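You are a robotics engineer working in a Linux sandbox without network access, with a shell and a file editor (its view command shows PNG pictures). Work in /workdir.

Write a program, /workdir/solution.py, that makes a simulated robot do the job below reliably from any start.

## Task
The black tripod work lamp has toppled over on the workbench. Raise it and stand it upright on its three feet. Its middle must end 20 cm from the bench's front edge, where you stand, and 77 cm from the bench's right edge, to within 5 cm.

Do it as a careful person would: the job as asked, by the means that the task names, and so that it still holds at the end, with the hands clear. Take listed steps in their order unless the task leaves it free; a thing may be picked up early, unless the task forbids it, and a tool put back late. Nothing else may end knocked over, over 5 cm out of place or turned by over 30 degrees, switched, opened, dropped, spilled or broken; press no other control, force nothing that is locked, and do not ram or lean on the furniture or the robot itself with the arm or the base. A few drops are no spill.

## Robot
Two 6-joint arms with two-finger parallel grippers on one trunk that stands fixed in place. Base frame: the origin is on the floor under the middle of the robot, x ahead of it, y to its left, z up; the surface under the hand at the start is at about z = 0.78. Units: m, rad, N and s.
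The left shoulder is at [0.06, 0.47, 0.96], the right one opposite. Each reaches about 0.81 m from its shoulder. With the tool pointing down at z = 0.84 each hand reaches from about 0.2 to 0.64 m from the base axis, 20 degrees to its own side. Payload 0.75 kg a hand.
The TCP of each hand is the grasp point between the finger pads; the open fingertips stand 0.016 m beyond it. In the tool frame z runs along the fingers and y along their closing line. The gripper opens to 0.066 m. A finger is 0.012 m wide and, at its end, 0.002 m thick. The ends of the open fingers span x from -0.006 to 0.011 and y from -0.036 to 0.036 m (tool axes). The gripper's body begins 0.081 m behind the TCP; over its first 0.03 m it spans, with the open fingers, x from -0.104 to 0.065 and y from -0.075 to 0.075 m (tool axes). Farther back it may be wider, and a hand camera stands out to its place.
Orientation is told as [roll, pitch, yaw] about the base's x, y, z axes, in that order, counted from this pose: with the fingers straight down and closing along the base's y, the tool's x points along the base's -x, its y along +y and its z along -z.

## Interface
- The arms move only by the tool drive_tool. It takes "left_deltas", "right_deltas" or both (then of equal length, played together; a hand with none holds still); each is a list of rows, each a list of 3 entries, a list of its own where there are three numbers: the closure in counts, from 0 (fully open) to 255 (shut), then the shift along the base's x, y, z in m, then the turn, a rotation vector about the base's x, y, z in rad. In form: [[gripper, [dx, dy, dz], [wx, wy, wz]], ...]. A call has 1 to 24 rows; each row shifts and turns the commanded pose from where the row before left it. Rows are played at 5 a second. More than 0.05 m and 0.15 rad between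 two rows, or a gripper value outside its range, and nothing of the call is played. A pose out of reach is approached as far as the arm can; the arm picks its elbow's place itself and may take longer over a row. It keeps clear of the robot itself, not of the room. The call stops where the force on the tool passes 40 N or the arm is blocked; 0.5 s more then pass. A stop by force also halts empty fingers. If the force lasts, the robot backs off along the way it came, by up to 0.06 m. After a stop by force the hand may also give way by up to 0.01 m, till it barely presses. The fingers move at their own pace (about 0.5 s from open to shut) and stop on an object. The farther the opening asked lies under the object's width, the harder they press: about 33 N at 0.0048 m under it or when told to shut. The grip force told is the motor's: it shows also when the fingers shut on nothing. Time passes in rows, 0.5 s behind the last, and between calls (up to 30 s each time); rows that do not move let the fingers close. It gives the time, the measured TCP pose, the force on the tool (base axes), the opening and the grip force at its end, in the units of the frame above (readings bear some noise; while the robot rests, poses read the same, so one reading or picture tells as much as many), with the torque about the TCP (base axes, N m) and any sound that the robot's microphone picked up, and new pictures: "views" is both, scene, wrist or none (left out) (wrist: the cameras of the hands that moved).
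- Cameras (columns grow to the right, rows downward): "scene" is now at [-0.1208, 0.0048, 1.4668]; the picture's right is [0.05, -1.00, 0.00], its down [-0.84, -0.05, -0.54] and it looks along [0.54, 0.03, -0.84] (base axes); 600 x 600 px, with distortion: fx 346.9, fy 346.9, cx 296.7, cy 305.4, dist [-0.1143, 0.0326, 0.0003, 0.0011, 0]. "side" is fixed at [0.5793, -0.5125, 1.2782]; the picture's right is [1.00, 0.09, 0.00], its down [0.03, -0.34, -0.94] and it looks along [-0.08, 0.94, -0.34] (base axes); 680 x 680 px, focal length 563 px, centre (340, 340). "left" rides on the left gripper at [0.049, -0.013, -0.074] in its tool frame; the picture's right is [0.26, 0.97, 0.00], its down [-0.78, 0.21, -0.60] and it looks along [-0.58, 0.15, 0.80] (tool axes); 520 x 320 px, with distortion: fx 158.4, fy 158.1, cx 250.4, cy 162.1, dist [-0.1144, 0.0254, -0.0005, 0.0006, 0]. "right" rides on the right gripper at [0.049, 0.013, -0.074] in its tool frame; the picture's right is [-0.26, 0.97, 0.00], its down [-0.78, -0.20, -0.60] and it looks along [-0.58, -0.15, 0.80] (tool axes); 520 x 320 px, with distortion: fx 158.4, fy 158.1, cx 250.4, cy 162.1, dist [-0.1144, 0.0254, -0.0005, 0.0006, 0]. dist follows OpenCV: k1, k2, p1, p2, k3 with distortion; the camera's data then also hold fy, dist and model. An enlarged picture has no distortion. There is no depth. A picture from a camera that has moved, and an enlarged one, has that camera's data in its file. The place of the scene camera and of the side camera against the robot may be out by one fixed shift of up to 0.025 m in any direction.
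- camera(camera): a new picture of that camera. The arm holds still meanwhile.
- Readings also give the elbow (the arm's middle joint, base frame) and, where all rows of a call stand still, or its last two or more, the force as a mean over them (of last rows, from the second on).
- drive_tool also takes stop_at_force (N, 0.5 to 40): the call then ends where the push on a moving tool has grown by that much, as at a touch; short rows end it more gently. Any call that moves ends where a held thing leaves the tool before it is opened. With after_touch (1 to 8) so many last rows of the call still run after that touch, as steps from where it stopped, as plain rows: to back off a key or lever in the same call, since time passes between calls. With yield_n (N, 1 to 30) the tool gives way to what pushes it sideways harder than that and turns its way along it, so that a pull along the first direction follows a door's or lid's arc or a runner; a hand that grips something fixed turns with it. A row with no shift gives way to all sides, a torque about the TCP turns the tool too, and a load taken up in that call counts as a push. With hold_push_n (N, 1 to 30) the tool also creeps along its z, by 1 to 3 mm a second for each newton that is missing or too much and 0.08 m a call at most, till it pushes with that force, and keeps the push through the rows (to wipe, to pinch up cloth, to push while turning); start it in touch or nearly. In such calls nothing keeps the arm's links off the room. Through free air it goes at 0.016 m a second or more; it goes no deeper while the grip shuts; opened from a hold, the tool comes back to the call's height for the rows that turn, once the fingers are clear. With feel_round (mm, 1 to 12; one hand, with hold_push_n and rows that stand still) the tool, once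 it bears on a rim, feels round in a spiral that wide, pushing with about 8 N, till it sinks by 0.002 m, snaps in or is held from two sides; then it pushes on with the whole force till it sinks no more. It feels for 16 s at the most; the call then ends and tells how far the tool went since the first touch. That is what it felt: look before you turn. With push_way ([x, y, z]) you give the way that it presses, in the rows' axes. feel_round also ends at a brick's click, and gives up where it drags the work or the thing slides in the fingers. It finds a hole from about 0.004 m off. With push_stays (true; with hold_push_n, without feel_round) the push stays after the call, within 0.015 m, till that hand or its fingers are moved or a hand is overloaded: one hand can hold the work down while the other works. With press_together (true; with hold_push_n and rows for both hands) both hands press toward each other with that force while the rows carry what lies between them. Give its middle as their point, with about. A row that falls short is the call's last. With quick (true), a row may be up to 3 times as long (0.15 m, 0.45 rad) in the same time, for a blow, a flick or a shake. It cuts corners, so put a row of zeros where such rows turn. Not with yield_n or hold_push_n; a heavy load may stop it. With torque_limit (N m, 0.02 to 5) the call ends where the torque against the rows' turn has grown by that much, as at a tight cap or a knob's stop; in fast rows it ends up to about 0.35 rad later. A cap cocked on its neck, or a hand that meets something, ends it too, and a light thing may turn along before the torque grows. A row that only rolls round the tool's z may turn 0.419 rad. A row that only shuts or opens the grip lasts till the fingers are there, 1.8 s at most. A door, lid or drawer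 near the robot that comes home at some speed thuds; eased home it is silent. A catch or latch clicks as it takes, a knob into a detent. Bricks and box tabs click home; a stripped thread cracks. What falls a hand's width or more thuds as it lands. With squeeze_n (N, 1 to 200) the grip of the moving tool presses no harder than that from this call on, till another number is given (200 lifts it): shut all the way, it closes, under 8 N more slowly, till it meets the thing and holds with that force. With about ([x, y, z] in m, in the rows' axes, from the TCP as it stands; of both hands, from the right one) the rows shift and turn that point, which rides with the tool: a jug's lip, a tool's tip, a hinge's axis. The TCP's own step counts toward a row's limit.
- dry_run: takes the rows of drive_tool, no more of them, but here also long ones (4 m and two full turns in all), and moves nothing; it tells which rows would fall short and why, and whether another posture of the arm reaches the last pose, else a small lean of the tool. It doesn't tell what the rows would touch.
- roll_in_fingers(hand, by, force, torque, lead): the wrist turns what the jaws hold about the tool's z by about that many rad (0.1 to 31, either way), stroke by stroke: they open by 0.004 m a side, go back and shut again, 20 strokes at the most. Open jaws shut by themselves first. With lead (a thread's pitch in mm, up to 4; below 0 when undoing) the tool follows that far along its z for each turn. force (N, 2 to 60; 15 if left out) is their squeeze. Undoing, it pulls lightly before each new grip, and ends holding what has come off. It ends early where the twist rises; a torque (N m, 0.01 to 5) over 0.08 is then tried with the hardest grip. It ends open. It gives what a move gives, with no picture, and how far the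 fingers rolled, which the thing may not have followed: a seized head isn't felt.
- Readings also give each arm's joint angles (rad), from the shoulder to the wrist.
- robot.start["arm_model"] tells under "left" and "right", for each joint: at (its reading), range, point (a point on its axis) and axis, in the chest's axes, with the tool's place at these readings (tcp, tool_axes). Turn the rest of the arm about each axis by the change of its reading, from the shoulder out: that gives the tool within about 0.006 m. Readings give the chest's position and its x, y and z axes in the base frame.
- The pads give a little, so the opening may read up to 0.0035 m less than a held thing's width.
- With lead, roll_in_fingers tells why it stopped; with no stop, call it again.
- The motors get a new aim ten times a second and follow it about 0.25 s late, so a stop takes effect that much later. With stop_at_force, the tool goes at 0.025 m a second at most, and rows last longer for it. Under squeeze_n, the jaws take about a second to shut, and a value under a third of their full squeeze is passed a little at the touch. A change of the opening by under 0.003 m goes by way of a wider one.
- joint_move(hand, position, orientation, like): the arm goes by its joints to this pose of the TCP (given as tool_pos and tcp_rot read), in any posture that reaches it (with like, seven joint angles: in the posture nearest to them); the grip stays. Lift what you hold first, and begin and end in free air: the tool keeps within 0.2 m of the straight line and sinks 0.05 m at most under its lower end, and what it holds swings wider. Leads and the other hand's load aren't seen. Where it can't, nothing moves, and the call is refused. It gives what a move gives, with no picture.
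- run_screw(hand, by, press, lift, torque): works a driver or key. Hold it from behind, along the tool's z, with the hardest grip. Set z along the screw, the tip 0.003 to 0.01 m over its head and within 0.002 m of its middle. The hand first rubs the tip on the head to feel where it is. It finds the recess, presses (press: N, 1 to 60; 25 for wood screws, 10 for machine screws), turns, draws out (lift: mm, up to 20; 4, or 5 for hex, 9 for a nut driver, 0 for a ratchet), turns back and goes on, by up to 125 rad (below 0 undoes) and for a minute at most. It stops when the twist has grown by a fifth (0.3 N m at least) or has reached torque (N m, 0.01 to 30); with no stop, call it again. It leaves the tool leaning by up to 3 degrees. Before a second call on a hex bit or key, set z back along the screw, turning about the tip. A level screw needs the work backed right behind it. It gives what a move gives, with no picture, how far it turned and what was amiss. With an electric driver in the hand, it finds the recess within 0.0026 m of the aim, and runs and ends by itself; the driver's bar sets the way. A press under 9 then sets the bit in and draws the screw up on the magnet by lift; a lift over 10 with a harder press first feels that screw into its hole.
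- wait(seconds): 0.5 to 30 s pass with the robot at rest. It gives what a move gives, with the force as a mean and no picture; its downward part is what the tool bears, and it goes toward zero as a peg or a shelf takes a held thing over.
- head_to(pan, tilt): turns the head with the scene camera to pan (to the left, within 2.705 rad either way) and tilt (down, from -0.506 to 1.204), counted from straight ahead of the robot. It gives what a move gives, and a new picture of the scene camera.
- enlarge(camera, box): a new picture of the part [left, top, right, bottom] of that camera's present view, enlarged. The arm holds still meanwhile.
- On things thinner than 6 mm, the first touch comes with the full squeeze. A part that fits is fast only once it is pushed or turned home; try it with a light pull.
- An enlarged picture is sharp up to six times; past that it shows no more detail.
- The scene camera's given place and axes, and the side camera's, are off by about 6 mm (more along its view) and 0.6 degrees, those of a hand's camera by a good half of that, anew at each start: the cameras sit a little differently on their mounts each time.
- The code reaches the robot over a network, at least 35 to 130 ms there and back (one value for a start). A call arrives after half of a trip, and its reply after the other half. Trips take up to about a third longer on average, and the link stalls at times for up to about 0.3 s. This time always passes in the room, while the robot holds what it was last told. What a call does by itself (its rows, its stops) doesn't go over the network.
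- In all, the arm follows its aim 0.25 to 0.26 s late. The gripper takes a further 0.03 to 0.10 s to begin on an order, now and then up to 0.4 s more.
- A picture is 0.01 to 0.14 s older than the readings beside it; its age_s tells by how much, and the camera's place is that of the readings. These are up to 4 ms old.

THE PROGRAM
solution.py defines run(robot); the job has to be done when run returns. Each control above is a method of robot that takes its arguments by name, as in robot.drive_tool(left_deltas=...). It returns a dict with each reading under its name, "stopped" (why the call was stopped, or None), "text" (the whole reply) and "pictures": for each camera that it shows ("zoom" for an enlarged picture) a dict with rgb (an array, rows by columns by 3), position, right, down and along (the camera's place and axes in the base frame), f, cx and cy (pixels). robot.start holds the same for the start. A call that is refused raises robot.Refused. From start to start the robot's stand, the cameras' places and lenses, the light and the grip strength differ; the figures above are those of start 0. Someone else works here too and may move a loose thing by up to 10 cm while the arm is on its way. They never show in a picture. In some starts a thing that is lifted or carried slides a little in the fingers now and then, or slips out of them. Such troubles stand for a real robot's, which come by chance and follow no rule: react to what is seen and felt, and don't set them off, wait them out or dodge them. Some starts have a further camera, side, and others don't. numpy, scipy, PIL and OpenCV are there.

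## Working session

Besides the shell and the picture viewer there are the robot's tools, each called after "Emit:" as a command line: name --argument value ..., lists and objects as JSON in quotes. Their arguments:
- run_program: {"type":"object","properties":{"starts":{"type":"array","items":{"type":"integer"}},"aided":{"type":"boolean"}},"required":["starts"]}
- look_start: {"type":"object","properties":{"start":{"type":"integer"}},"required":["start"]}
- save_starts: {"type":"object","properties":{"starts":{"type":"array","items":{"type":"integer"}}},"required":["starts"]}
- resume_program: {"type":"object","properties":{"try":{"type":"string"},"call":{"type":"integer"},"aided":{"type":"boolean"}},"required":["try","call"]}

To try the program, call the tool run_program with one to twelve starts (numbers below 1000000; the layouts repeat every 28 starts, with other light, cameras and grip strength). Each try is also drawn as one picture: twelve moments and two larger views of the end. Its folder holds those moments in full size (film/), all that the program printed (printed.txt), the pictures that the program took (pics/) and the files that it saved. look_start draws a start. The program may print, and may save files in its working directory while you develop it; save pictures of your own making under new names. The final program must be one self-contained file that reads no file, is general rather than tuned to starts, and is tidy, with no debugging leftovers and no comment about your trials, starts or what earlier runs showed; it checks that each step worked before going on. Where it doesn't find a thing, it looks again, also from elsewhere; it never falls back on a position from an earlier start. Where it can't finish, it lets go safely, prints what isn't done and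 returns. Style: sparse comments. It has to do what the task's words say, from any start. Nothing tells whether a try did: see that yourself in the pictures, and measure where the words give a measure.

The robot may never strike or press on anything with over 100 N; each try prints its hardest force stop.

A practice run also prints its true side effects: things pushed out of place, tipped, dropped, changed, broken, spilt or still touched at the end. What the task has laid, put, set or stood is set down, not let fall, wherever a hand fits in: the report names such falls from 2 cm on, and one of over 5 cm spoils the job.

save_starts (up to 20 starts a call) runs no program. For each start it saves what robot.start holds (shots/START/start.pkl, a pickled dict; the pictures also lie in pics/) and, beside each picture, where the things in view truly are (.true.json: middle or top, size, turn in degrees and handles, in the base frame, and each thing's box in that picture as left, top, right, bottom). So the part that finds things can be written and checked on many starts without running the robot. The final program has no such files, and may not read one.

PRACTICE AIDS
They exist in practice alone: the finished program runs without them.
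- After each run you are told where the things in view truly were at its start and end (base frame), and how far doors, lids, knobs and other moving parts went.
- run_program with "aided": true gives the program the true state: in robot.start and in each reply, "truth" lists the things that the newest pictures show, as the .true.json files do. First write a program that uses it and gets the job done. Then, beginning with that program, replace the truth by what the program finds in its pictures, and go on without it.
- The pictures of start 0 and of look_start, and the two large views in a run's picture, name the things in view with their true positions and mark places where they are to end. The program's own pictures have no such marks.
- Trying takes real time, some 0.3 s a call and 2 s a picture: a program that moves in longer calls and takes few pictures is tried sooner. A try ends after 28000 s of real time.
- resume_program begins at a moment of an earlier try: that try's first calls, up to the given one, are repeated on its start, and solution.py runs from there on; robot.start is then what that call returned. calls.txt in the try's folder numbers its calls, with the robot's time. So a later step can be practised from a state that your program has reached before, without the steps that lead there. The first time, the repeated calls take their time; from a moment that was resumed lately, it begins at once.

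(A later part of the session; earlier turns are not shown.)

```bash
cd /workdir && cat src/c*.py src/d*.py src/e*.py
```

```text
# ---------------------------------------------------------------- seeing the bench

def plane_grid(xs, ys, z):
    return np.stack(np.meshgrid(xs, ys, z, indexing="ij"), -1)


def top_mask(pic, shape, lamp):
    """Pixels with the colour of the bench top under the resting lamp, and those of the lamp and its shadow."""
    log = np.log(cv2.GaussianBlur(pic.rgb.astype(np.float32), (0, 0), 1.0) + 4)
    colour = np.dstack([log[..., 1], log[..., 0] - log[..., 1], log[..., 2] - log[..., 1]])
    x, y, z = *apply(lamp, HUB)[:2], shape.lowest(lamp)
    span = np.arange(-0.12, 0.121, 0.01)
    uv = pic.project(plane_grid(x + span, y + span, z).reshape(-1, 3))
    u, v = uv[pic.inside(uv)].round().astype(int).T
    bright, red, blue = np.moveaxis(colour - np.median(colour[v, u], axis=0), 2, 0)
    mask = ((bright > -0.8) & (red > -0.13) & (red < 0.17) & (np.abs(blue) < 0.11)).astype(np.uint8)
    own = np.zeros_like(mask)
    for V in shape.parts:
        for X in (apply(lamp, V), apply(lamp, V) * [1, 1, 0] + z * UP):
            cv2.fillConvexPoly(own, cv2.convexHull(pic.project(X).round().astype(np.int32)), 1)
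    return cv2.medianBlur(mask | cv2.dilate(own, np.ones((7, 7))), 3).astype(np.float32)


def find_edge(pic, mask, z, inward, depths, along):
    """The straight border of the top on the side opposite to `inward`, as (normal, offset), or None."""
    across, depths, along = np.cross(UP, inward), np.arange(*depths, 0.002), np.arange(*along, 0.01)
    X = depths[None, :, None] * inward + along[:, None, None] * across + z * UP
    uv = pic.project(X)
    seen = pic.inside(uv, 2)
    top = (pic.sample(uv, mask) > 0.5) & seen
    solid = cv2.erode(top.astype(np.uint8), np.ones((1, 21)), anchor=(0, 0), borderValue=0)
    first, rows = solid.argmax(1), np.arange(len(along))
    ok = (first > 5) & seen[rows, np.maximum(first - 5, 0)]
    s, d = along[ok], depths[first[ok]]
    if len(s) == 0:
        return None
    members = np.zeros(len(s), bool)
    for slope in np.arange(-0.3, 0.3, 0.005):
        near = np.abs((d - slope * s)[:, None] - (d - slope * s)) < 0.004
        members = max(members, near[near.sum(1).argmax()], key=np.sum)
    if members.sum() < 20:
        return None
    slope, offset = np.polyfit(s[members], d[members], 1)
    return unit(inward - slope * across)[:2], offset / np.hypot(1, slope) - RIM


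class Bench:
    """Height, edges, the lamp's place and the room that other things may take up."""
    CELL = 0.01

    def __init__(self, z, front, right):
        self.z, self.front = z, front
        self.goal = np.linalg.solve([front[0], right[0]], [front[1] + FROM_FRONT, right[1] + FROM_RIGHT])
        self.corner = np.array([0.1, -0.6, z])
        self.distance = None

    def from_front(self, X):
        return X[..., :2] @ self.front[0] - self.front[1]

    def survey(self, pic, mask):
        """A thing may be wherever the top is hidden behind a point and is covered near its foot."""
        X = self.corner + self.CELL * plane_grid(np.arange(100), np.arange(155), np.arange(40))
        uv = pic.project(X)
        hidden = (pic.sample(uv, mask) < 0.5) & pic.inside(uv)
        covered = hidden[..., 0] & (self.from_front(X[:, :, 0]) > 2.5 * RIM)
        near = cv2.dilate(covered.astype(np.uint8), np.ones((5, 5))) > 0
        possible = hidden & near[..., None] & (X[..., 2] < self.z + TALLEST)
        possible[..., 0] = covered
        taken = binary_propagation(possible & (X[..., 2] == self.z), mask=possible)
        self.distance = distance_transform_edt(~taken) * self.CELL

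    def clearance(self, balls):
        cells = np.moveaxis((balls[..., :3] - self.corner) / self.CELL, -1, 0)
        return map_coordinates(self.distance, cells, order=1, mode="nearest") - balls[..., 3]

    def headroom(self, balls):
        """Height above the bench, or above the robot's own stand in front of it."""
        floor = self.z + STAND_ABOVE_BENCH * (self.from_front(balls) < balls[..., 3] - 0.02)
        return balls[..., 2] - balls[..., 3] - floor


# ---------------------------------------------------------------- the arms

# The open hand as balls in the tool frame: fingers, rail, camera, bracket and wrist.
HAND = np.array([[0, s * y, z, r] for s in (-1, 1)
                 for y, z, r in ((0.037, 0.011, 0.005), (0.045, -0.02, 0.012), (0.054, -0.055, 0.02))]
                + [[x, y, -0.097, 0.016] for x in (-0.02, 0.015) for y in (-0.06, -0.03, 0, 0.03, 0.06)]
                + [[0.053, y, -0.083, 0.014] for y in (-0.013, 0.013)]
                + [[-0.075, 0, -0.106, 0.025], [-0.115, 0, -0.113, 0.032]]
                + [[0, 0, z, 0.042] for z in (-0.13, -0.165, -0.2)])


class Kinematics:
    """Waist, shoulder, elbow and a spherical wrist; angles as in the readings, less the fixed one."""
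    MOVING = [0, 1, 3, 4, 5, 6]

    def __init__(self, model, chest):
        point = np.array(model["point"]) + chest
        self.shoulder = point[1]
        self.upper = np.linalg.norm(point[3] - point[1])
        self.fore = np.linalg.norm(point[5] - point[3])
        self.hand = np.linalg.norm(np.array(model["tcp"]) + chest - point[5])
        self.sign = np.sign(model["axis"][0][2])
        heading = radial(self.sign * model["at"][0])
        self.bend = np.arctan2((point[3] - point[1]) @ heading, (point[3] - point[1])[2]) - model["at"][1]
        self.low, self.high = np.array(model["range"])[self.MOVING].T

    def forward(self, q):
        """For rows of joint angles: the tool's poses, and the hand and forearm as balls."""
        upper = Rotation.from_euler("ZY", np.c_[self.sign * q[:, 0], q[:, 1] + self.bend]).as_matrix()
        fore = Rotation.from_euler("ZY", np.c_[self.sign * q[:, 0], q[:, 1] + q[:, 2]]).as_matrix()
        elbow = self.shoulder + self.upper * upper[:, :, 2]
        tools = np.tile(np.eye(4), (len(q), 1, 1))
        tools[:, :3, :3] = fore @ Rotation.from_euler("ZYZ", q[:, 3:] * [self.sign, 1, self.sign]).as_matrix()
        tools[:, :3, 3] = elbow + self.fore * fore[:, :, 2] + self.hand * tools[:, :3, 2]
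        links = elbow[:, None] + np.linspace(0, self.fore, 7)[:, None] * fore[:, None, :, 2]
        return tools, np.hstack([carried(HAND, tools), np.dstack([links, np.full(links.shape[:2], 0.045)])])

    def inverse(self, tools):
        """Joint angles along a path of poses, elbow up and wrist bent forward; None if out of reach."""
        tools = np.asarray(tools)
        w = tools[:, :3, 3] - self.hand * tools[:, :3, 2] - self.shoulder
        d = np.linalg.norm(w, axis=1)
        if d.max() > self.upper + self.fore - 0.008 or np.hypot(w[:, 0], w[:, 1]).min() < 0.08:
            return None
        heading, slope = np.arctan2(w[:, 1], w[:, 0]), np.arccos(w[:, 2] / d)
        upper = slope - np.arccos((self.upper ** 2 + d * d - self.fore ** 2) / (2 * self.upper * d))
        fore = slope + np.arccos((self.fore ** 2 + d * d - self.upper ** 2) / (2 * self.fore * d))
        M = Rotation.from_euler("ZY", np.c_[heading, fore]).as_matrix().transpose(0, 2, 1) @ tools[:, :3, :3]
        q = np.c_[self.sign * heading, upper - self.bend, fore - upper + self.bend,
                  self.sign * np.arctan2(M[:, 1, 2], M[:, 0, 2]), np.arccos(np.clip(M[:, 2, 2], -1, 1)),
                  self.sign * np.arctan2(M[:, 2, 1], -M[:, 2, 0])]
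        return np.unwrap(q, axis=0)

    def margin(self, q):
        """Radians left to the nearest joint limit or to a straight wrist."""
        return -np.inf if q is None else min((q - self.low).min(), (self.high - q).min(), q[..., 4].min() - 0.2)


class Arm:
    """One arm, with all places given as the scene camera sees them."""

    def __init__(self, robot, hand):
        self.robot, self.hand, self.grip, self.reading = robot, hand, 0, robot.start
        self.model = Kinematics(robot.start["arm_model"][hand], np.array(robot.start["chest position"]))
        self.side = np.sign(self.model.shoulder[1])
        self.shift = np.zeros(3)
        self.command = self.tool

    def calibrate(self, change):
        self.shift = self.shift + change
        self.model.shoulder = self.model.shoulder + change
        self.command = shifted(self.command, change)

    def read(self, name):
        return np.array(self.reading[f"{self.hand}_{name}"])

    @property
    def tool(self):
        R = Rotation.from_euler("xyz", self.read("tcp_rot")).as_matrix() @ DOWN
        return pose(R, self.read("tool_pos") + self.shift)

    @property
    def joints(self):
        return self.read("joint angles")[Kinematics.MOVING]

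    @property
    def holding(self):
        return self.grip > 0 and self.read("grip_width") > 0.008

    @property
    def park(self):
        return pose(DOWN, self.model.shoulder + [0.27, 0.03 * self.side, 0.2])

    def way_to_lookout(self, inward):
        """Poses that raise the hand high over the bench and swing it inward by that angle."""
        return self.model.forward(np.array([[waist, -0.25, 1.2, 0, 2.05, 0] for waist in np.linspace(0, inward, 6)]))[0]

    def picture(self):
        return Picture(ask(self.robot, "camera", camera=self.hand)["pictures"][self.hand], self.shift)

    def play(self, steps):
        for i in range(0, len(steps), 24):
            rows = [[self.grip, d.tolist(), w.tolist()] for d, w in steps[i:i + 24]]
            self.reading = ask(self.robot, "drive_tool", **{f"{self.hand}_deltas": rows})
            for d, w in steps[i:i + 24]:
                self.command = pose(turn(w) @ self.command[:3, :3], self.command[:3, 3] + d)
            self.log()  # DEV
            if self.reading["stopped"] or "is now the measured" in self.reading["text"]:
                note(repr(self.reading["text"][:150] + " ... " + self.reading["text"][-300:]))  # DEV
                self.command = self.tool
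                raise Trouble(self.reading["stopped"] or f"the {self.hand} arm fell short")

    def follow(self, tools, step=0.03, angle=0.12, start=None):
        """Steps count from the measured pose, which makes up for the joints' sag and friction."""
        steps, last = [], self.tool if start is None else start
        for T in tools:
            d, w = T[:3, 3] - last[:3, 3], rotvec(T[:3, :3] @ last[:3, :3].T)
            n = max(int(np.ceil(max(np.linalg.norm(d) / step, np.linalg.norm(w) / angle))), 1)
            steps += [(d / n, w / n)] * n
            last = T
        self.aim = last  # DEV
        self.play(steps)
        distance, off = difference(self.tool, last)
        if distance > 0.08 or off > 0.3:
            note(repr(self.reading["text"][:150] + " ... " + self.reading["text"][-300:]))  # DEV
            raise Trouble(f"the {self.hand} arm did not arrive")

    def nudge(self, d, step=0.01):
        self.follow([shifted(self.tool, d)], step)

    def relax(self):
        """Commands the pose that the arm is in, so that it does not spring when the fingers open."""
        self.follow([self.tool], 0.01, 0.04, start=self.command)

    def set_grip(self, grip):
        self.grip = grip
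        self.aim = self.tool  # DEV
        self.play([(np.zeros(3), np.zeros(3))] * 4)
    def log(self):  # DEV
        T = self.tool  # DEV
        note("  t", self.reading["time"], self.hand[0], T[:3, 3].round(3), "err", ((T - self.aim)[:3, 3] * 1000).round(), np.degrees(rotvec(T[:3, :3] @ self.aim[:3, :3].T)).round(), "lead", ((self.command - T)[:3, 3] * 1000).round(), np.degrees(rotvec(self.command[:3, :3] @ T[:3, :3].T)).round(), "F", self.read("force").round(), "w", self.read("grip_width"), "q", self.joints.round(1), self.reading["stopped"] or "")  # DEV
def truth(reading):  # DEV
    for t in reading.get("truth", []):  # DEV
        if t["name"] == "tripod work lamp":  # DEV
            note("   truth", {k: v for k, v in t.items() if k not in ("name", "box", "boxes", "size")})  # DEV
def note(*a):  # DEV
    with open("log.txt", "a") as f:  # DEV
        print(*a, file=f)  # DEV


# ---------------------------------------------------------------- planning

CARRY_HEIGHT, HOVER, RETREAT, STAGES = 0.035, 0.15, 0.11, 16
# How early (1) or late (-1) on the way up the lamp is turned, tilted and shifted; how much higher it is lifted first.
TIMINGS = [(0, 0, 0), (0, -1, 1), (1, -1, 1), (-1, 1, 0)]
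LIFTS = [0.0, 0.06]
Plan = namedtuple("Plan", "arm name grasp path")


def backed(tool, distance):
    return tool @ pose(p=[0, 0, -distance])


def shortfall(value, wanted):
    return max(1 - value / wanted, 0.0) ** 2


def between(a, b):
    return np.linspace(a, b, int(np.abs(b - a).max() / 0.08) + 2)[1:]


def raising_path(shape, lamp, bench, place, yaw, timing, lift):
    """Lamp poses from where it rests to upright at `place`, its lowest point just above the bench."""
    tilt, path = levelling(lamp[:3, 2]), []
    start = apply(lamp, HUB)[:2]
    end = place - (turn(yaw * UP) @ turn(tilt) @ lamp[:3, :3] @ shape.middle)[:2]
    for s in np.linspace(0, 1, STAGES + 1):
        turned, tilted, moved = s + np.array(timing) * s * (1 - s)
        R = turn(turned * yaw * UP) @ turn(tilted * tilt) @ lamp[:3, :3]
        T = pose(R, [*(start + moved * (end - start) - (R @ HUB)[:2]), 0])
        path.append(shifted(T, (bench.z + CARRY_HEIGHT + lift * (1 - s ** 3) - shape.lowest(T)) * UP))


def path_cost(shape, path, bench):
    """How near the lamp comes to other things, and its feet to the edge; None if too near."""
    landing = shifted(path[-1], -CARRY_HEIGHT * UP)
    edge = bench.from_front(apply(landing, FEET)).min() - 0.015
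    balls = carried(shape.balls, [*path, landing])
    room = bench.clearance(balls).min(1)
    if edge < 0.015 or room[-1] < 0.005 or room[2:].min() < min(0.0, room[0]) or bench.headroom(balls[2:-1]).min() < 0.01:
        return None
    return shortfall(edge, 0.07) + shortfall(max(room[2:].min(), 0), 0.06) + shortfall(room[-1], 0.06)


def grasps(shape):
    """Tool poses across the hub in the lamp's frame, with the room that each leaves to the lamp."""
    for angle, x in product(np.radians(np.arange(3, 360, 7.5)), (-UP, UP)):
        z = -radial(angle)
        G = pose(np.c_[x, np.cross(z, x), z], HUB + 0.002 * UP + 0.003 * z)
        room = gap(carried(HAND[6:], [backed(G, d) for d in (0, 0.03, 0.06, 0.09)]), shape.balls)
        if room > 0.01:
            yield G, room


def hidden(spots, eye, balls):
    """How many of the spots the balls hide from the eye."""
    sights = np.linspace(spots, eye, 40).transpose(1, 0, 2)
    return sum((cdist(sight, balls[:, :3]) < balls[:, 3] + 0.01).any() for sight in sights)


def arm_cost(arm, shape, lamp, G, path, bench, eye):
    """How hard it is for the arm to take the lamp along the path and get away; None if it cannot."""
    model, landing = arm.model, shifted(path[-1], -CARRY_HEIGHT * UP)
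    q = model.inverse([*(backed(lamp @ G, d) for d in (HOVER, HOVER / 2, 0)), *(path @ G),
                       landing @ G, backed(landing @ G, RETREAT)])
    margin = model.margin(q)
    if margin < 0.05:
        return None
    balls = model.forward(q)[1]
    above, beside = bench.headroom(balls).min(), bench.clearance(balls).min()
    forearm = min(gap(a[len(HAND):], b) for a, b in zip(balls[3:], carried(shape.balls, path)))
    if min(above, beside, forearm) < 0.01:
        return None
    way_out = gap(model.forward(between(q[-1], model.inverse([arm.park])[0]))[1], carried(shape.balls, landing))
    return (2 * shortfall(margin, 0.5) + shortfall(above, 0.04) + shortfall(beside, 0.05) + shortfall(forearm, 0.04)
            + 0.5 * shortfall(max(way_out, 0), 0.07) + 0.4 * np.abs(np.diff(q, axis=0)).max()
            + 0.08 * hidden(apply(landing, FEET), eye, balls[-2]) ** 2)


def best_plan(arms, shape, lamp, bench, place, lift, eye, failures):
    """The arm, grasp and way up with the most room in the joints and on the bench, or None."""
    paths = []
    for timing, yaw in product(TIMINGS, np.radians(np.arange(-180, 180, 10))):
        path = raising_path(shape, lamp, bench, place, yaw, timing, lift)
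        cost = path_cost(shape, path, bench)
        if cost is not None:
            paths.append((cost + 0.05 * abs(yaw) + 0.02 * any(timing), path))
    paths.sort(key=lambda p: p[0])
    best, least = None, np.inf
    for arm, (number, (G, room)) in product(arms, enumerate(grasps(shape))):
        if arm.model.margin(arm.model.inverse([backed(lamp @ G, d) for d in (HOVER, HOVER / 2, 0)])) < 0.05:
            continue
        name = arm.hand, number
        for cost, path in paths:
            cost += shortfall(room, 0.03) + 0.5 * max(failures[name] - 1, 0)
            if cost > least:
                break
            extra = arm_cost(arm, shape, lamp, G, path, bench, eye)
            if extra is not None and cost + extra < least:
                best, least = Plan(arm, name, G, path), cost + extra
    return best


def free_way(arm, target, bench, lamp_balls):
    """Tool poses to `target`, straight in joint space or by way of postures that give more room."""
    model, there = arm.model, arm.model.inverse([target])
    if there is None:
        raise Trouble("a pose is out of reach")

    def rate(vias):
        corners = [arm.joints, *vias, there[0]]
        tools, balls = model.forward(np.concatenate([between(a, b) for a, b in zip(corners, corners[1:])]))
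        room = np.minimum(bench.headroom(balls), bench.clearance(balls)).min(1)
        room = np.minimum(room, [gap(b, lamp_balls) for b in balls])
        return 0.01 * len(tools) + sum(shortfall(r, 0.1) for r in room) + 30 * shortfall(room.min(), 0.06), room.min(), tools

    vias, random = np.linspace(arm.joints, there[0], 4)[1:3], np.random.default_rng(0)
    cost, room, tools = rate(vias)
    for spread in np.linspace(0.5, 0.05, 300 if room < 0.08 else 0):
        trial = vias + random.normal(size=vias.shape) * spread * (random.random(vias.shape) < 0.5)
        if model.margin(trial) > 0.1 and (rated := rate(trial))[0] < cost:
            vias, (cost, room, tools) = trial, rated
    note("  way", len(tools), round(room, 3), round(cost, 2))  # DEV
    return tools
```

```bash
cd /workdir && cat src/f*.py; cat mkdrop.py; cat lg.sh; cat t11.py
```

```text
# ---------------------------------------------------------------- the job

GOOD_ENOUGH, TOLERANCE, ATTEMPTS = 0.02, 0.05, 10
HEAD_POSES = [(0.0, 0.85), (-0.3, 0.85), (0.3, 0.85), (0.0, 1.1)]


class Job:
    def __init__(self, robot):
        self.robot = robot
        self.arms = [Arm(robot, "left"), Arm(robot, "right")]
        self.shape, self.evidence = SHAPES[0], np.zeros(len(SHAPES))
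        self.lamp = self.bench = self.view = None
        self.held = self.fingers = self.way_out = None

    # -- looking

    def turn_head(self, pan, tilt):
        self.view = Picture(ask(self.robot, "head_to", pan=pan, tilt=tilt)["pictures"]["scene"])

    def enlarged(self, T, margin=0.05):
        """A new, enlarged scene picture of the lamp at T."""
        X = apply(T, self.shape.hull)
        uv, size = self.view.project(X), np.array([self.view.width, self.view.height])
        half = min(np.ptp(uv, axis=0).max() / 2 + margin * self.view.scale(X).max(), size.min() / 2)
        centre = np.clip((uv.min(0) + uv.max(0)) / 2, half, size - half)
        box = [int(v) for v in np.r_[centre - half, centre + half]]
        reply = ask(self.robot, "enlarge", camera="scene", box=box); truth(reply); return Picture(reply["pictures"]["zoom"])  # DEV
        return Picture(ask(self.robot, "enlarge", camera="scene", box=box)["pictures"]["zoom"])

    def match(self, pic, guess, doubt, pivot, needed):
        """The lamp's pose near the guess, or None; adds what the picture shows of the head to the evidence."""
        turned = [(s, 1) for s in SHAPES if s.nod == self.shape.nod and s is not self.shape]
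        best = guess, -np.inf
        for shape, spread in [(self.shape, 1), (self.shape, 2.5), *turned]:
            guesses = [guess, *nearby_guesses(pic, shape, guess, np.multiply(doubt, spread), pivot)]
            best = max(best, best_fit(pic, shape, guesses, doubt), key=lambda fit: fit[1])
            if best[1] > 1.3 * needed:
                break
        evidence = 0.85 * self.evidence + [agreement(pic, s, best[0])[-2:].sum() for s in SHAPES]
        shape = SHAPES[np.argmax(evidence + [0.2 * (s is self.shape) for s in SHAPES])]
        T, score = best_fit(pic, shape, [best[0]], doubt)
        note("look" if pic.width == pic.height else " wrist", agreement(pic, shape, T).round(1), round(score, 1), "hub", apply(T, HUB).round(3), "d", ((apply(T, HUB) - apply(guess, HUB)) * 1000).round(), np.degrees(rotvec(T[:3, :3] @ guess[:3, :3].T)).round(), "lean", np.degrees(lean(T)).round(1), "head", np.degrees(shape.nod).round(), shape.third, evidence.reshape(-1, 3).max(0).round(1), "low", round(shape.lowest(T) - (self.bench.z if self.bench else 0), 3))  # DEV
        if score < needed:
            return None
        self.shape, self.evidence = shape, evidence
        return T

    def confirm(self, guess, needed=3.5, doubt=(0.06, 0.01)):
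        """Whether the head's camera shows the lamp near the guess; if so, its pose is kept."""
        T = self.match(self.enlarged(guess), guess, doubt, apply(guess, HUB), needed)
        self.lamp = self.lamp if T is None else T
        return T is not None

    def search(self, pic, doubt=(0.06, 0.01)):
        """Whether the resting lamp is found anywhere in the picture."""
        z, best = self.bench.z if self.bench else BENCH_Z, (None, None, -np.inf)
        for shape in dict.fromkeys([self.shape, *SHAPES[::15]]):
            best = max(best, (shape, *best_fit(pic, shape, resting_guesses(pic, shape, z))), key=lambda b: b[2])
            if best[2] > 4.5:
                break
        shape, T, score = best
        note("search", round(score, 1), apply(T, HUB).round(3), np.degrees(lean(T)).round())  # DEV
        if score < 1.5:
            return False
        alike = [T @ third for third in THIRDS if self.lamp is not None and difference(T @ third, self.lamp)[1] < 0.3]
        if not alike:
            self.shape, self.evidence = shape, np.zeros(len(SHAPES))
        return self.confirm(alike[0] if alike else T, doubt=doubt)

    def look(self, head=HEAD_POSES[0]):
        self.turn_head(*head)
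        return self.search(self.view)

    def find_lamp(self):
        """With the arms parked: by the head's camera, else from above by the hands' cameras."""
        if any(self.look(head) for head in HEAD_POSES):
            return
        self.turn_head(*HEAD_POSES[0])
        for arm, inward in product(self.arms, (0.4, 0.9)):
            way = arm.way_to_lookout(inward)
            arm.follow(way)
            pic = arm.picture()
            arm.follow([*way[::-1], arm.park])
            if self.search(pic, doubt=(0.1, 0.025)):
                return
        raise Trouble("the lamp is nowhere to be seen")

    def measure_bench(self):
        z, front, right = self.shape.lowest(self.lamp), None, None
        for head in HEAD_POSES:
            self.turn_head(*head)
            top = top_mask(self.view, self.shape, self.lamp)
            front = front or find_edge(self.view, top, z, radial(0), (0.05, 0.6), (-0.5, 0.7))
            right = right or find_edge(self.view, top, z, radial(np.pi / 2), (-1.0, -0.2), (-1.1, -0.25))
            if front and right:
                self.bench = Bench(z, front, right)
                note("bench", z, front, right, self.bench.goal)  # DEV
                for arm in self.arms:
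                    arm.calibrate((z - BENCH_Z) * UP)
                return
        raise Trouble("the bench's edges are not to be seen")

    def miss(self):
        """How far the lamp stands from its place; infinite unless it is on its three feet."""
        feet = apply(self.lamp, FEET)[:, 2] - self.bench.z
        if lean(self.lamp) > 0.06 or np.abs(feet).max() > 0.015:
            return np.inf
        return np.linalg.norm(apply(self.lamp, self.shape.middle)[:2] - self.bench.goal)

    def plan(self, failures):
        """A way to the lamp's place; failing that, to stand it up nearby and take a new grip."""
        self.bench.survey(self.view, top_mask(self.view, self.shape, self.lamp))
        places = [self.bench.goal]
        if self.miss() > TOLERANCE:
            here = apply(self.lamp, HUB)[:2]
            places += [(here + self.bench.goal) / 2 + 0.06 * radial(a)[:2] for a in np.arange(4) * np.pi / 2]
        for place, lift in product(places, LIFTS):
            plan = best_plan(self.arms, self.shape, self.lamp, self.bench, place, lift, self.view.position, failures)
            if plan:
                note("plan", plan.name, place.round(3), lift, (self.lamp @ plan.grasp)[:3, 2].round(2), plan.grasp[2, 0], (plan.path[-1] @ plan.grasp)[:3, 2].round(2), apply(plan.path[-1], FEET)[:, :2].round(2).tolist())  # DEV
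                return plan
        return None

    # -- moving

    def travel(self, arm, target):
        arm.follow(free_way(arm, target, self.bench, carried(self.shape.balls, self.lamp)), 0.04, 0.14)

    def check_unmoved(self):
        before = self.lamp
        found = self.confirm(before, 2.5)
        distance, angle = difference(self.lamp, before, HUB)
        if not found or distance > 0.02 or angle > 0.15:
            raise Trouble("the lamp is no longer where it was")

    def take_hold(self, arm, G):
        """Closes in on the hub under the hand camera's guidance, and grips it."""
        self.travel(arm, backed(self.lamp @ G, HOVER))
        self.check_unmoved()
        lamp, doubt, self.way_out = self.lamp, (0.1, 0.018), arm.tool
        for distance in (0.09, 0.045, 0.015, 0, 0, 0, None):
            pic, far = arm.picture(), distance in (0.09, 0.045)
            T = self.match(pic, lamp, doubt, pic.position, 1.6 if far else 1.1)
            if T is not None:
                lamp, doubt = T, (0.02, 0.005)
            elif far:
                raise Trouble("the hand's camera does not show the lamp where it was")
            else:
                self.check_unmoved()
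            note("   off", ((np.linalg.inv(arm.tool) @ lamp @ G)[:3, 3] * 1000).round(), np.degrees(rotvec((np.linalg.inv(arm.tool) @ lamp @ G)[:3, :3])).round())  # DEV
            if difference(arm.tool, lamp @ G)[0] < (0.008 if distance is None else 0.004):
                break
            if distance is None:
                raise Trouble("the hand did not get to the hub")
            arm.follow([backed(lamp @ G, distance)], 0.012, 0.05)
        arm.set_grip(255)
        if abs(arm.read("grip_width") - 0.04) > 0.006:
            raise Trouble("the fingers did not close on the hub")
        self.check_unmoved()
        arm.calibrate(apply(self.lamp, G[:3, 3]) - arm.tool[:3, 3])
        note(" shift", arm.shift.round(4))  # DEV
        self.held = np.linalg.inv(arm.tool) @ self.lamp
        self.fingers = (self.held @ G)[:3, 2]

    def observe(self, arm):
        """Follows the held lamp with the head's camera; it may slide or swing in the fingers."""
        if not arm.holding:
            raise Trouble("the lamp slipped out of the fingers")
        self.lamp = arm.tool @ self.held
        seen = self.confirm(self.lamp, 2.2)
        self.held = np.linalg.inv(arm.tool) @ self.lamp
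        return seen

    def carry(self, arm, poses):
        tools = np.asarray(poses) @ np.linalg.inv(self.held)
        if arm.model.margin(arm.model.inverse([arm.tool, *tools])) < -0.1:
            raise Trouble("the arm cannot follow the way with this grip")
        arm.follow(tools, 0.015, 0.07)
        self.observe(arm)

    def height(self, T):
        return self.shape.lowest(T) - self.bench.z

    def lower(self, arm):
        """Down in small steps till the bench bears the lamp."""
        arm.nudge(-max(self.height(self.lamp) - 0.008, 0.004) * UP, 0.006)
        step, stalled = 0.007, 0
        for _ in range(20):
            before = arm.tool[2, 3]
            arm.nudge(-step * UP, step / 2)
            stalled = stalled + 1 if before - arm.tool[2, 3] < 0.4 * step else 0
            push = arm.read("force")[2]
            if push > 24 or (stalled >= 2 and push > 10):
                arm.relax()
                return
        raise Trouble("the lamp did not touch down")

    def stand_up(self, arm, path):
        for _ in range(3):
            self.carry(arm, [shifted(self.lamp, (self.height(path[0]) + 0.005 - self.height(self.lamp)) * UP)])
            if self.height(self.lamp) > self.height(path[0]) - 0.015:
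                break
        else:
            raise Trouble("the lamp does not come off the bench")
        for stage in np.split(path[1:], 4):
            self.carry(arm, stage)
        above = shifted(path[-1], -0.01 * UP)
        for _ in range(3):
            for _ in range(4):
                self.carry(arm, [above])
                if lean(self.lamp) < 0.035 and np.linalg.norm(apply(self.lamp, HUB)[:2] - apply(above, HUB)[:2]) < 0.007:
                    break
            self.lower(arm)
            if self.observe(arm) and lean(self.lamp) < 0.07 and self.height(self.lamp) < 0.008:
                return
        raise Trouble("the lamp does not come to stand level")

    def put_back(self, arm, path):
        """After a mishap: sets the lamp on its feet if it is all but upright, else lays it where it lay."""
        with suppress(Trouble):
            self.observe(arm)
            if lean(self.lamp) > 0.2:
                stage = np.argmin([difference(self.lamp, T)[1] for T in path])
                self.carry(arm, path[stage::-1])
        with suppress(Trouble):
            if arm.holding:
                self.lower(arm)

    def withdraw(self, arm):
        if self.held is not None:
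            self.way_out = shifted(arm.tool, 0.01 * UP - RETREAT * arm.tool[:3, :3] @ self.fingers)
        with suppress(Trouble):
            if arm.grip:
                arm.relax()
        with suppress(Trouble):
            if arm.grip:
                arm.set_grip(0)
            if self.way_out is not None:
                arm.follow([self.way_out], 0.012)
        self.held = self.way_out = None
        for _ in range(3):
            if not self.confirm(self.lamp):
                self.look()
            with suppress(Trouble):
                return self.travel(arm, arm.park)
        raise Trouble(f"the {arm.hand} arm cannot get clear")

    def work(self):
        for arm in self.arms:
            for _ in range(3):
                with suppress(Trouble):
                    arm.follow([arm.park], 0.04)
                    break
        self.find_lamp()
        self.measure_bench()
        failures = Counter()
        for _ in range(ATTEMPTS):
            note("miss", self.miss())  # DEV
            plan = self.miss() > GOOD_ENOUGH and self.plan(failures)
            if not plan:
                break
            try:
                self.take_hold(plan.arm, plan.grasp)
                self.stand_up(plan.arm, plan.path)
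            except Trouble as trouble:
                print(f"Trying again: {trouble}.")
                note("TROUBLE", trouble)  # DEV
                failures[plan.name] += 1
                if self.held is not None and plan.arm.holding:
                    self.put_back(plan.arm, plan.path)
            self.withdraw(plan.arm)
            self.find_lamp()
        if self.miss() > TOLERANCE:
            raise Trouble("the lamp does not stand at its place")


def run(robot):
    job = Job(robot)
    try:
        job.work()
        print(f"Done: the lamp stands {100 * job.miss():.1f} cm from its place.")
    except Trouble as trouble:
        print(f"Not done: {trouble}.")
import glob,pickle,sys
s=''.join(open(f).read() for f in sorted(glob.glob('/workdir/src/*.py')))
table={}
for a in sys.argv[1:]:
    n,k=a.split(':')
    st=pickle.load(open(f'/workdir/shots/{n}/start.pkl','rb'))
    table[tuple(round(v,2) for v in st['left_tool_pos'])+tuple(round(v,2) for v in st['right_tool_pos'])]=int(k)
a='''        for stage in np.split(path[1:], 4):
            self.carry(arm, stage)
'''
assert a in s
s=s.replace(a,f'''        if not hasattr(self, "dropped"):
            self.dropped = True
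            table = {table!r}
            key = np.r_[self.robot.start["left_tool_pos"], self.robot.start["right_tool_pos"]]
            k = table[min(table, key=lambda t: np.abs(np.array(t) - key).sum())]
            for stage in np.array_split(path[1:k + 1], 3):
                self.carry(arm, stage)
            note("TEST DROP", k)
            arm.set_grip(0)
            arm.set_grip(255)
            self.observe(arm)
            path = np.concatenate([path[k:], [path[-1]] * k])
'''+a)
open('/workdir/solution.py','w').write(s)
print(table)
#!/bin/bash
cat runs/$1/log.txt | cut -c1-175 | sed 's/   truth {.centre.: /   T /; s/, .foot_top_z.*//; s/np.float64//g; s/array//g'
from dev import *
import sys
class R: start=pickle.load(open('shots/3/start.pkl','rb'))
sh=SHAPES[0]
z,f,r,D,T0=pickle.load(open('bench0.pkl','rb'));B=Bench(z,f,r);B.distance=D
eye=np.array([-0.12,0,1.467])
arms=[Arm(R,'left'),Arm(R,'right')]
for a in arms: a.calibrate(np.array([0.015,0.013,-0.006]))
rests=sh.resting_poses()
print(B.goal, apply(T0,HUB))
xy=[float(v) for v in sys.argv[1].split(',')]
for k in (0,1):
  for yaw in range(0,360,30):
    if k==0 and yaw>=120: continue
    T=rests[k]
    head=np.arctan2(*(T[:3,2][[1,0]])) if k else 0
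    T=pose(turn((np.radians(yaw)-head)*UP),[*xy,z])@T
    balls=carried(sh.balls,T)
    t=time.time();p=best_plan(arms,sh,T,B,B.goal,eye,Counter())
    print(k,yaw,'room',B.clearance(balls).min().round(3),'head',B.headroom(balls).min().round(3),round(time.time()-t,1),None if p is None else (p.name,(T@p.grasp)[:3,2].round(2),(p.path[-1]@p.grasp)[:3,2].round(2),round(p.arm.model.margin(p.arm.model.inverse(p.path@p.grasp)),2)),flush=True)
```

```bash
cd /workdir && grep -h "^'" runs/*/log.txt | cut -c1-600 | sort | uniq | head -20; ls runs/014_start24; cat runs/014_start24/calls.txt | cut -c1-220 | tail -30; cat dev.py
```

```text
'time: 137.5\nleft_tool_pos: [0.5474, 0.1355, 0.8443]\nleft_tcp_rot: [1.215, -0.211, 3.03]\nleft_force: [-5.8, 2.3, -0.8]\nleft_wrist_torque: [-0.37, 0.04, ... .96]\nchest axes: [[1.0, 0.0, -0.0001], [0.0, 1.0, 0.0], [0.0001, 0.0, 1.0]]\nhead pan, tilt: [0.0, 0.85]\nstops so far: 1, the hardest at 40 N\nstopped in row 3 (left hand): the force on the tool passed its limit at 40 N (the readings are from after the stop); the commanded pose is now the measured one'
'time: 207.0\nleft_tool_pos: [0.5467, 0.1352, 0.8454]\nleft_tcp_rot: [1.079, -0.235, 3.03]\nleft_force: [-5.1, 2.6, -0.9]\nleft_wrist_torque: [-0.24, 0.04, ... .96]\nchest axes: [[1.0, 0.0, -0.0001], [0.0, 1.0, 0.0], [0.0001, 0.0, 1.0]]\nhead pan, tilt: [0.0, 0.85]\nstops so far: 2, the hardest at 40 N\nstopped in row 3 (left hand): the force on the tool passed its limit at 40 N (the readings are from after the stop); the commanded pose is now the measured one'
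'time: 334.2\nleft_tool_pos: [0.545, 0.1442, 0.8458]\nleft_tcp_rot: [1.086, -0.229, 3.027]\nleft_force: [-1.4, 1.5, -1.0]\nleft_wrist_torque: [-0.28, 0.05, ... .96]\nchest axes: [[1.0, 0.0, -0.0001], [0.0, 1.0, 0.0], [0.0001, 0.0, 1.0]]\nhead pan, tilt: [0.0, 0.85]\nstops so far: 3, the hardest at 40 N\nstopped in row 3 (left hand): the force on the tool passed its limit at 40 N (the readings are from after the stop); the commanded pose is now the measured one'
'time: 420.0\nleft_tool_pos: [0.5451, 0.1459, 0.8417]\nleft_tcp_rot: [0.965, -0.206, 3.039]\nleft_force: [-10.7, 4.3, -0.2]\nleft_wrist_torque: [-0.61, 0.1 ... 0001, 0.96]\nchest axes: [[1.0, 0.0, 0.0], [0.0, 1.0, 0.0], [0.0, 0.0, 1.0]]\nhead pan, tilt: [0.0, 0.85]\nstops so far: 4, the hardest at 40 N\nstopped in row 3 (left hand): the force on the tool passed its limit at 40 N (the readings are from after the stop); the commanded pose is now the measured one'
'time: 483.8\nleft_tool_pos: [0.5422, 0.1482, 0.8471]\nleft_tcp_rot: [1.213, -0.225, 3.011]\nleft_force: [-6.2, 2.6, -0.9]\nleft_wrist_torque: [-0.36, -0.0 ... .96]\nchest axes: [[1.0, 0.0, -0.0001], [0.0, 1.0, 0.0], [0.0001, 0.0, 1.0]]\nhead pan, tilt: [0.0, 0.85]\nstops so far: 5, the hardest at 40 N\nstopped in row 3 (left hand): the force on the tool passed its limit at 40 N (the readings are from after the stop); the commanded pose is now the measured one'
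'time: 553.2\nleft_tool_pos: [0.5413, 0.1495, 0.8414]\nleft_tcp_rot: [0.965, -0.218, 3.019]\nleft_force: [-13.7, 3.5, -0.9]\nleft_wrist_torque: [-0.6, 0.03 ... 0001, 0.96]\nchest axes: [[1.0, 0.0, 0.0], [0.0, 1.0, 0.0], [0.0, 0.0, 1.0]]\nhead pan, tilt: [0.0, 0.85]\nstops so far: 6, the hardest at 40 N\nstopped in row 2 (left hand): the force on the tool passed its limit at 40 N (the readings are from after the stop); the commanded pose is now the measured one'
calls.txt
film
film.png
log.txt
pics
printed.txt
solution.py
279 539.5 s drive_tool
280 539.5 s camera
281 542.0 s drive_tool
282 542.1 s camera
283 543.7 s enlarge
284 546.5 s drive_tool
285 546.5 s enlarge
286 549.2 s drive_tool
287 549.3 s enlarge
288 551.2 s drive_tool
289 551.3 s enlarge
290 553.2 s drive_tool
291 553.3 s enlarge
292 555.3 s drive_tool
293 555.4 s enlarge
294 557.3 s drive_tool
295 558.5 s drive_tool
296 559.8 s drive_tool
297 561.0 s drive_tool
298 562.2 s drive_tool
299 563.4 s drive_tool
300 564.2 s drive_tool
301 565.0 s drive_tool
302 566.6 s drive_tool
303 569.2 s drive_tool
304 569.3 s enlarge
305 576.6 s drive_tool
306 581.5 s drive_tool
307 582.5 s head_to
308 583.9 s enlarge
import glob,json,pickle,time,os
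from PIL import Image
exec(''.join(open(f).read() for f in sorted(glob.glob('/workdir/src/*.py'))))
np.set_printoptions(precision=3,suppress=True,linewidth=200)
def load(path):
    path=path.replace('.png','').replace('.json','')
    d=json.load(open(path+'.json')); d['rgb']=np.array(Image.open(path+'.png').convert('RGB')); return Picture(d)
def draw(pic,T,k=1,im=None,shape=None):
    shape=shape or SHAPES[0]
    if im is None: im=cv2.resize(pic.rgb,None,fx=k,fy=k,interpolation=cv2.INTER_CUBIC)
    for i,V in enumerate(shape.parts):
        X=apply(T,V)
        if pic.depth(X).min()<0.02: continue
        h=cv2.convexHull(((pic.project(X)+.5)*k-.5).astype(np.float32));cv2.polylines(im,[np.round(h*16).astype(np.int32)],True,(0,255,0) if i<9 else (0,128,255),1,cv2.LINE_AA,4)
    return im
BOXC=0.035*radial(np.radians(140.5))+0.1625*UP
def true_pose(centre):
    z=unit([0.296,0.945,-0.139]);x=np.array([-0.68,0.31,0.663]);x=unit(x-z*(x@z));R=np.c_[x,np.cross(z,x),z]
    return pose(R,np.array(centre)-R@BOXC)
def dots(pic,T,k=2,shape=None):
    shape=shape or SHAPES[0]
    im=cv2.resize(pic.rgb,None,fx=k,fy=k,interpolation=cv2.INTER_CUBIC)
    point, uv, normal, part = outline(pic, shape, T)
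    scale = pic.scale(apply(T, point))
    slack = np.maximum(0.0012 * scale, 0.9)
    off=edge_offsets(pic, uv, normal, 2 * slack)
    confirmed = np.abs(off) < slack
    refuted = pic.sample(uv - np.outer([0.003, 0.006, 0.009], scale)[..., None] * normal).min(0) > 0.55
    for p,c,r,o in zip(uv,confirmed,refuted,off):
        cv2.circle(im,tuple(np.round((p+.5)*k-.5).astype(int)),2,(255,0,0) if r else (0,255,0) if c else (255,255,0) if np.isfinite(o) else (0,128,255),-1)
    return im
```

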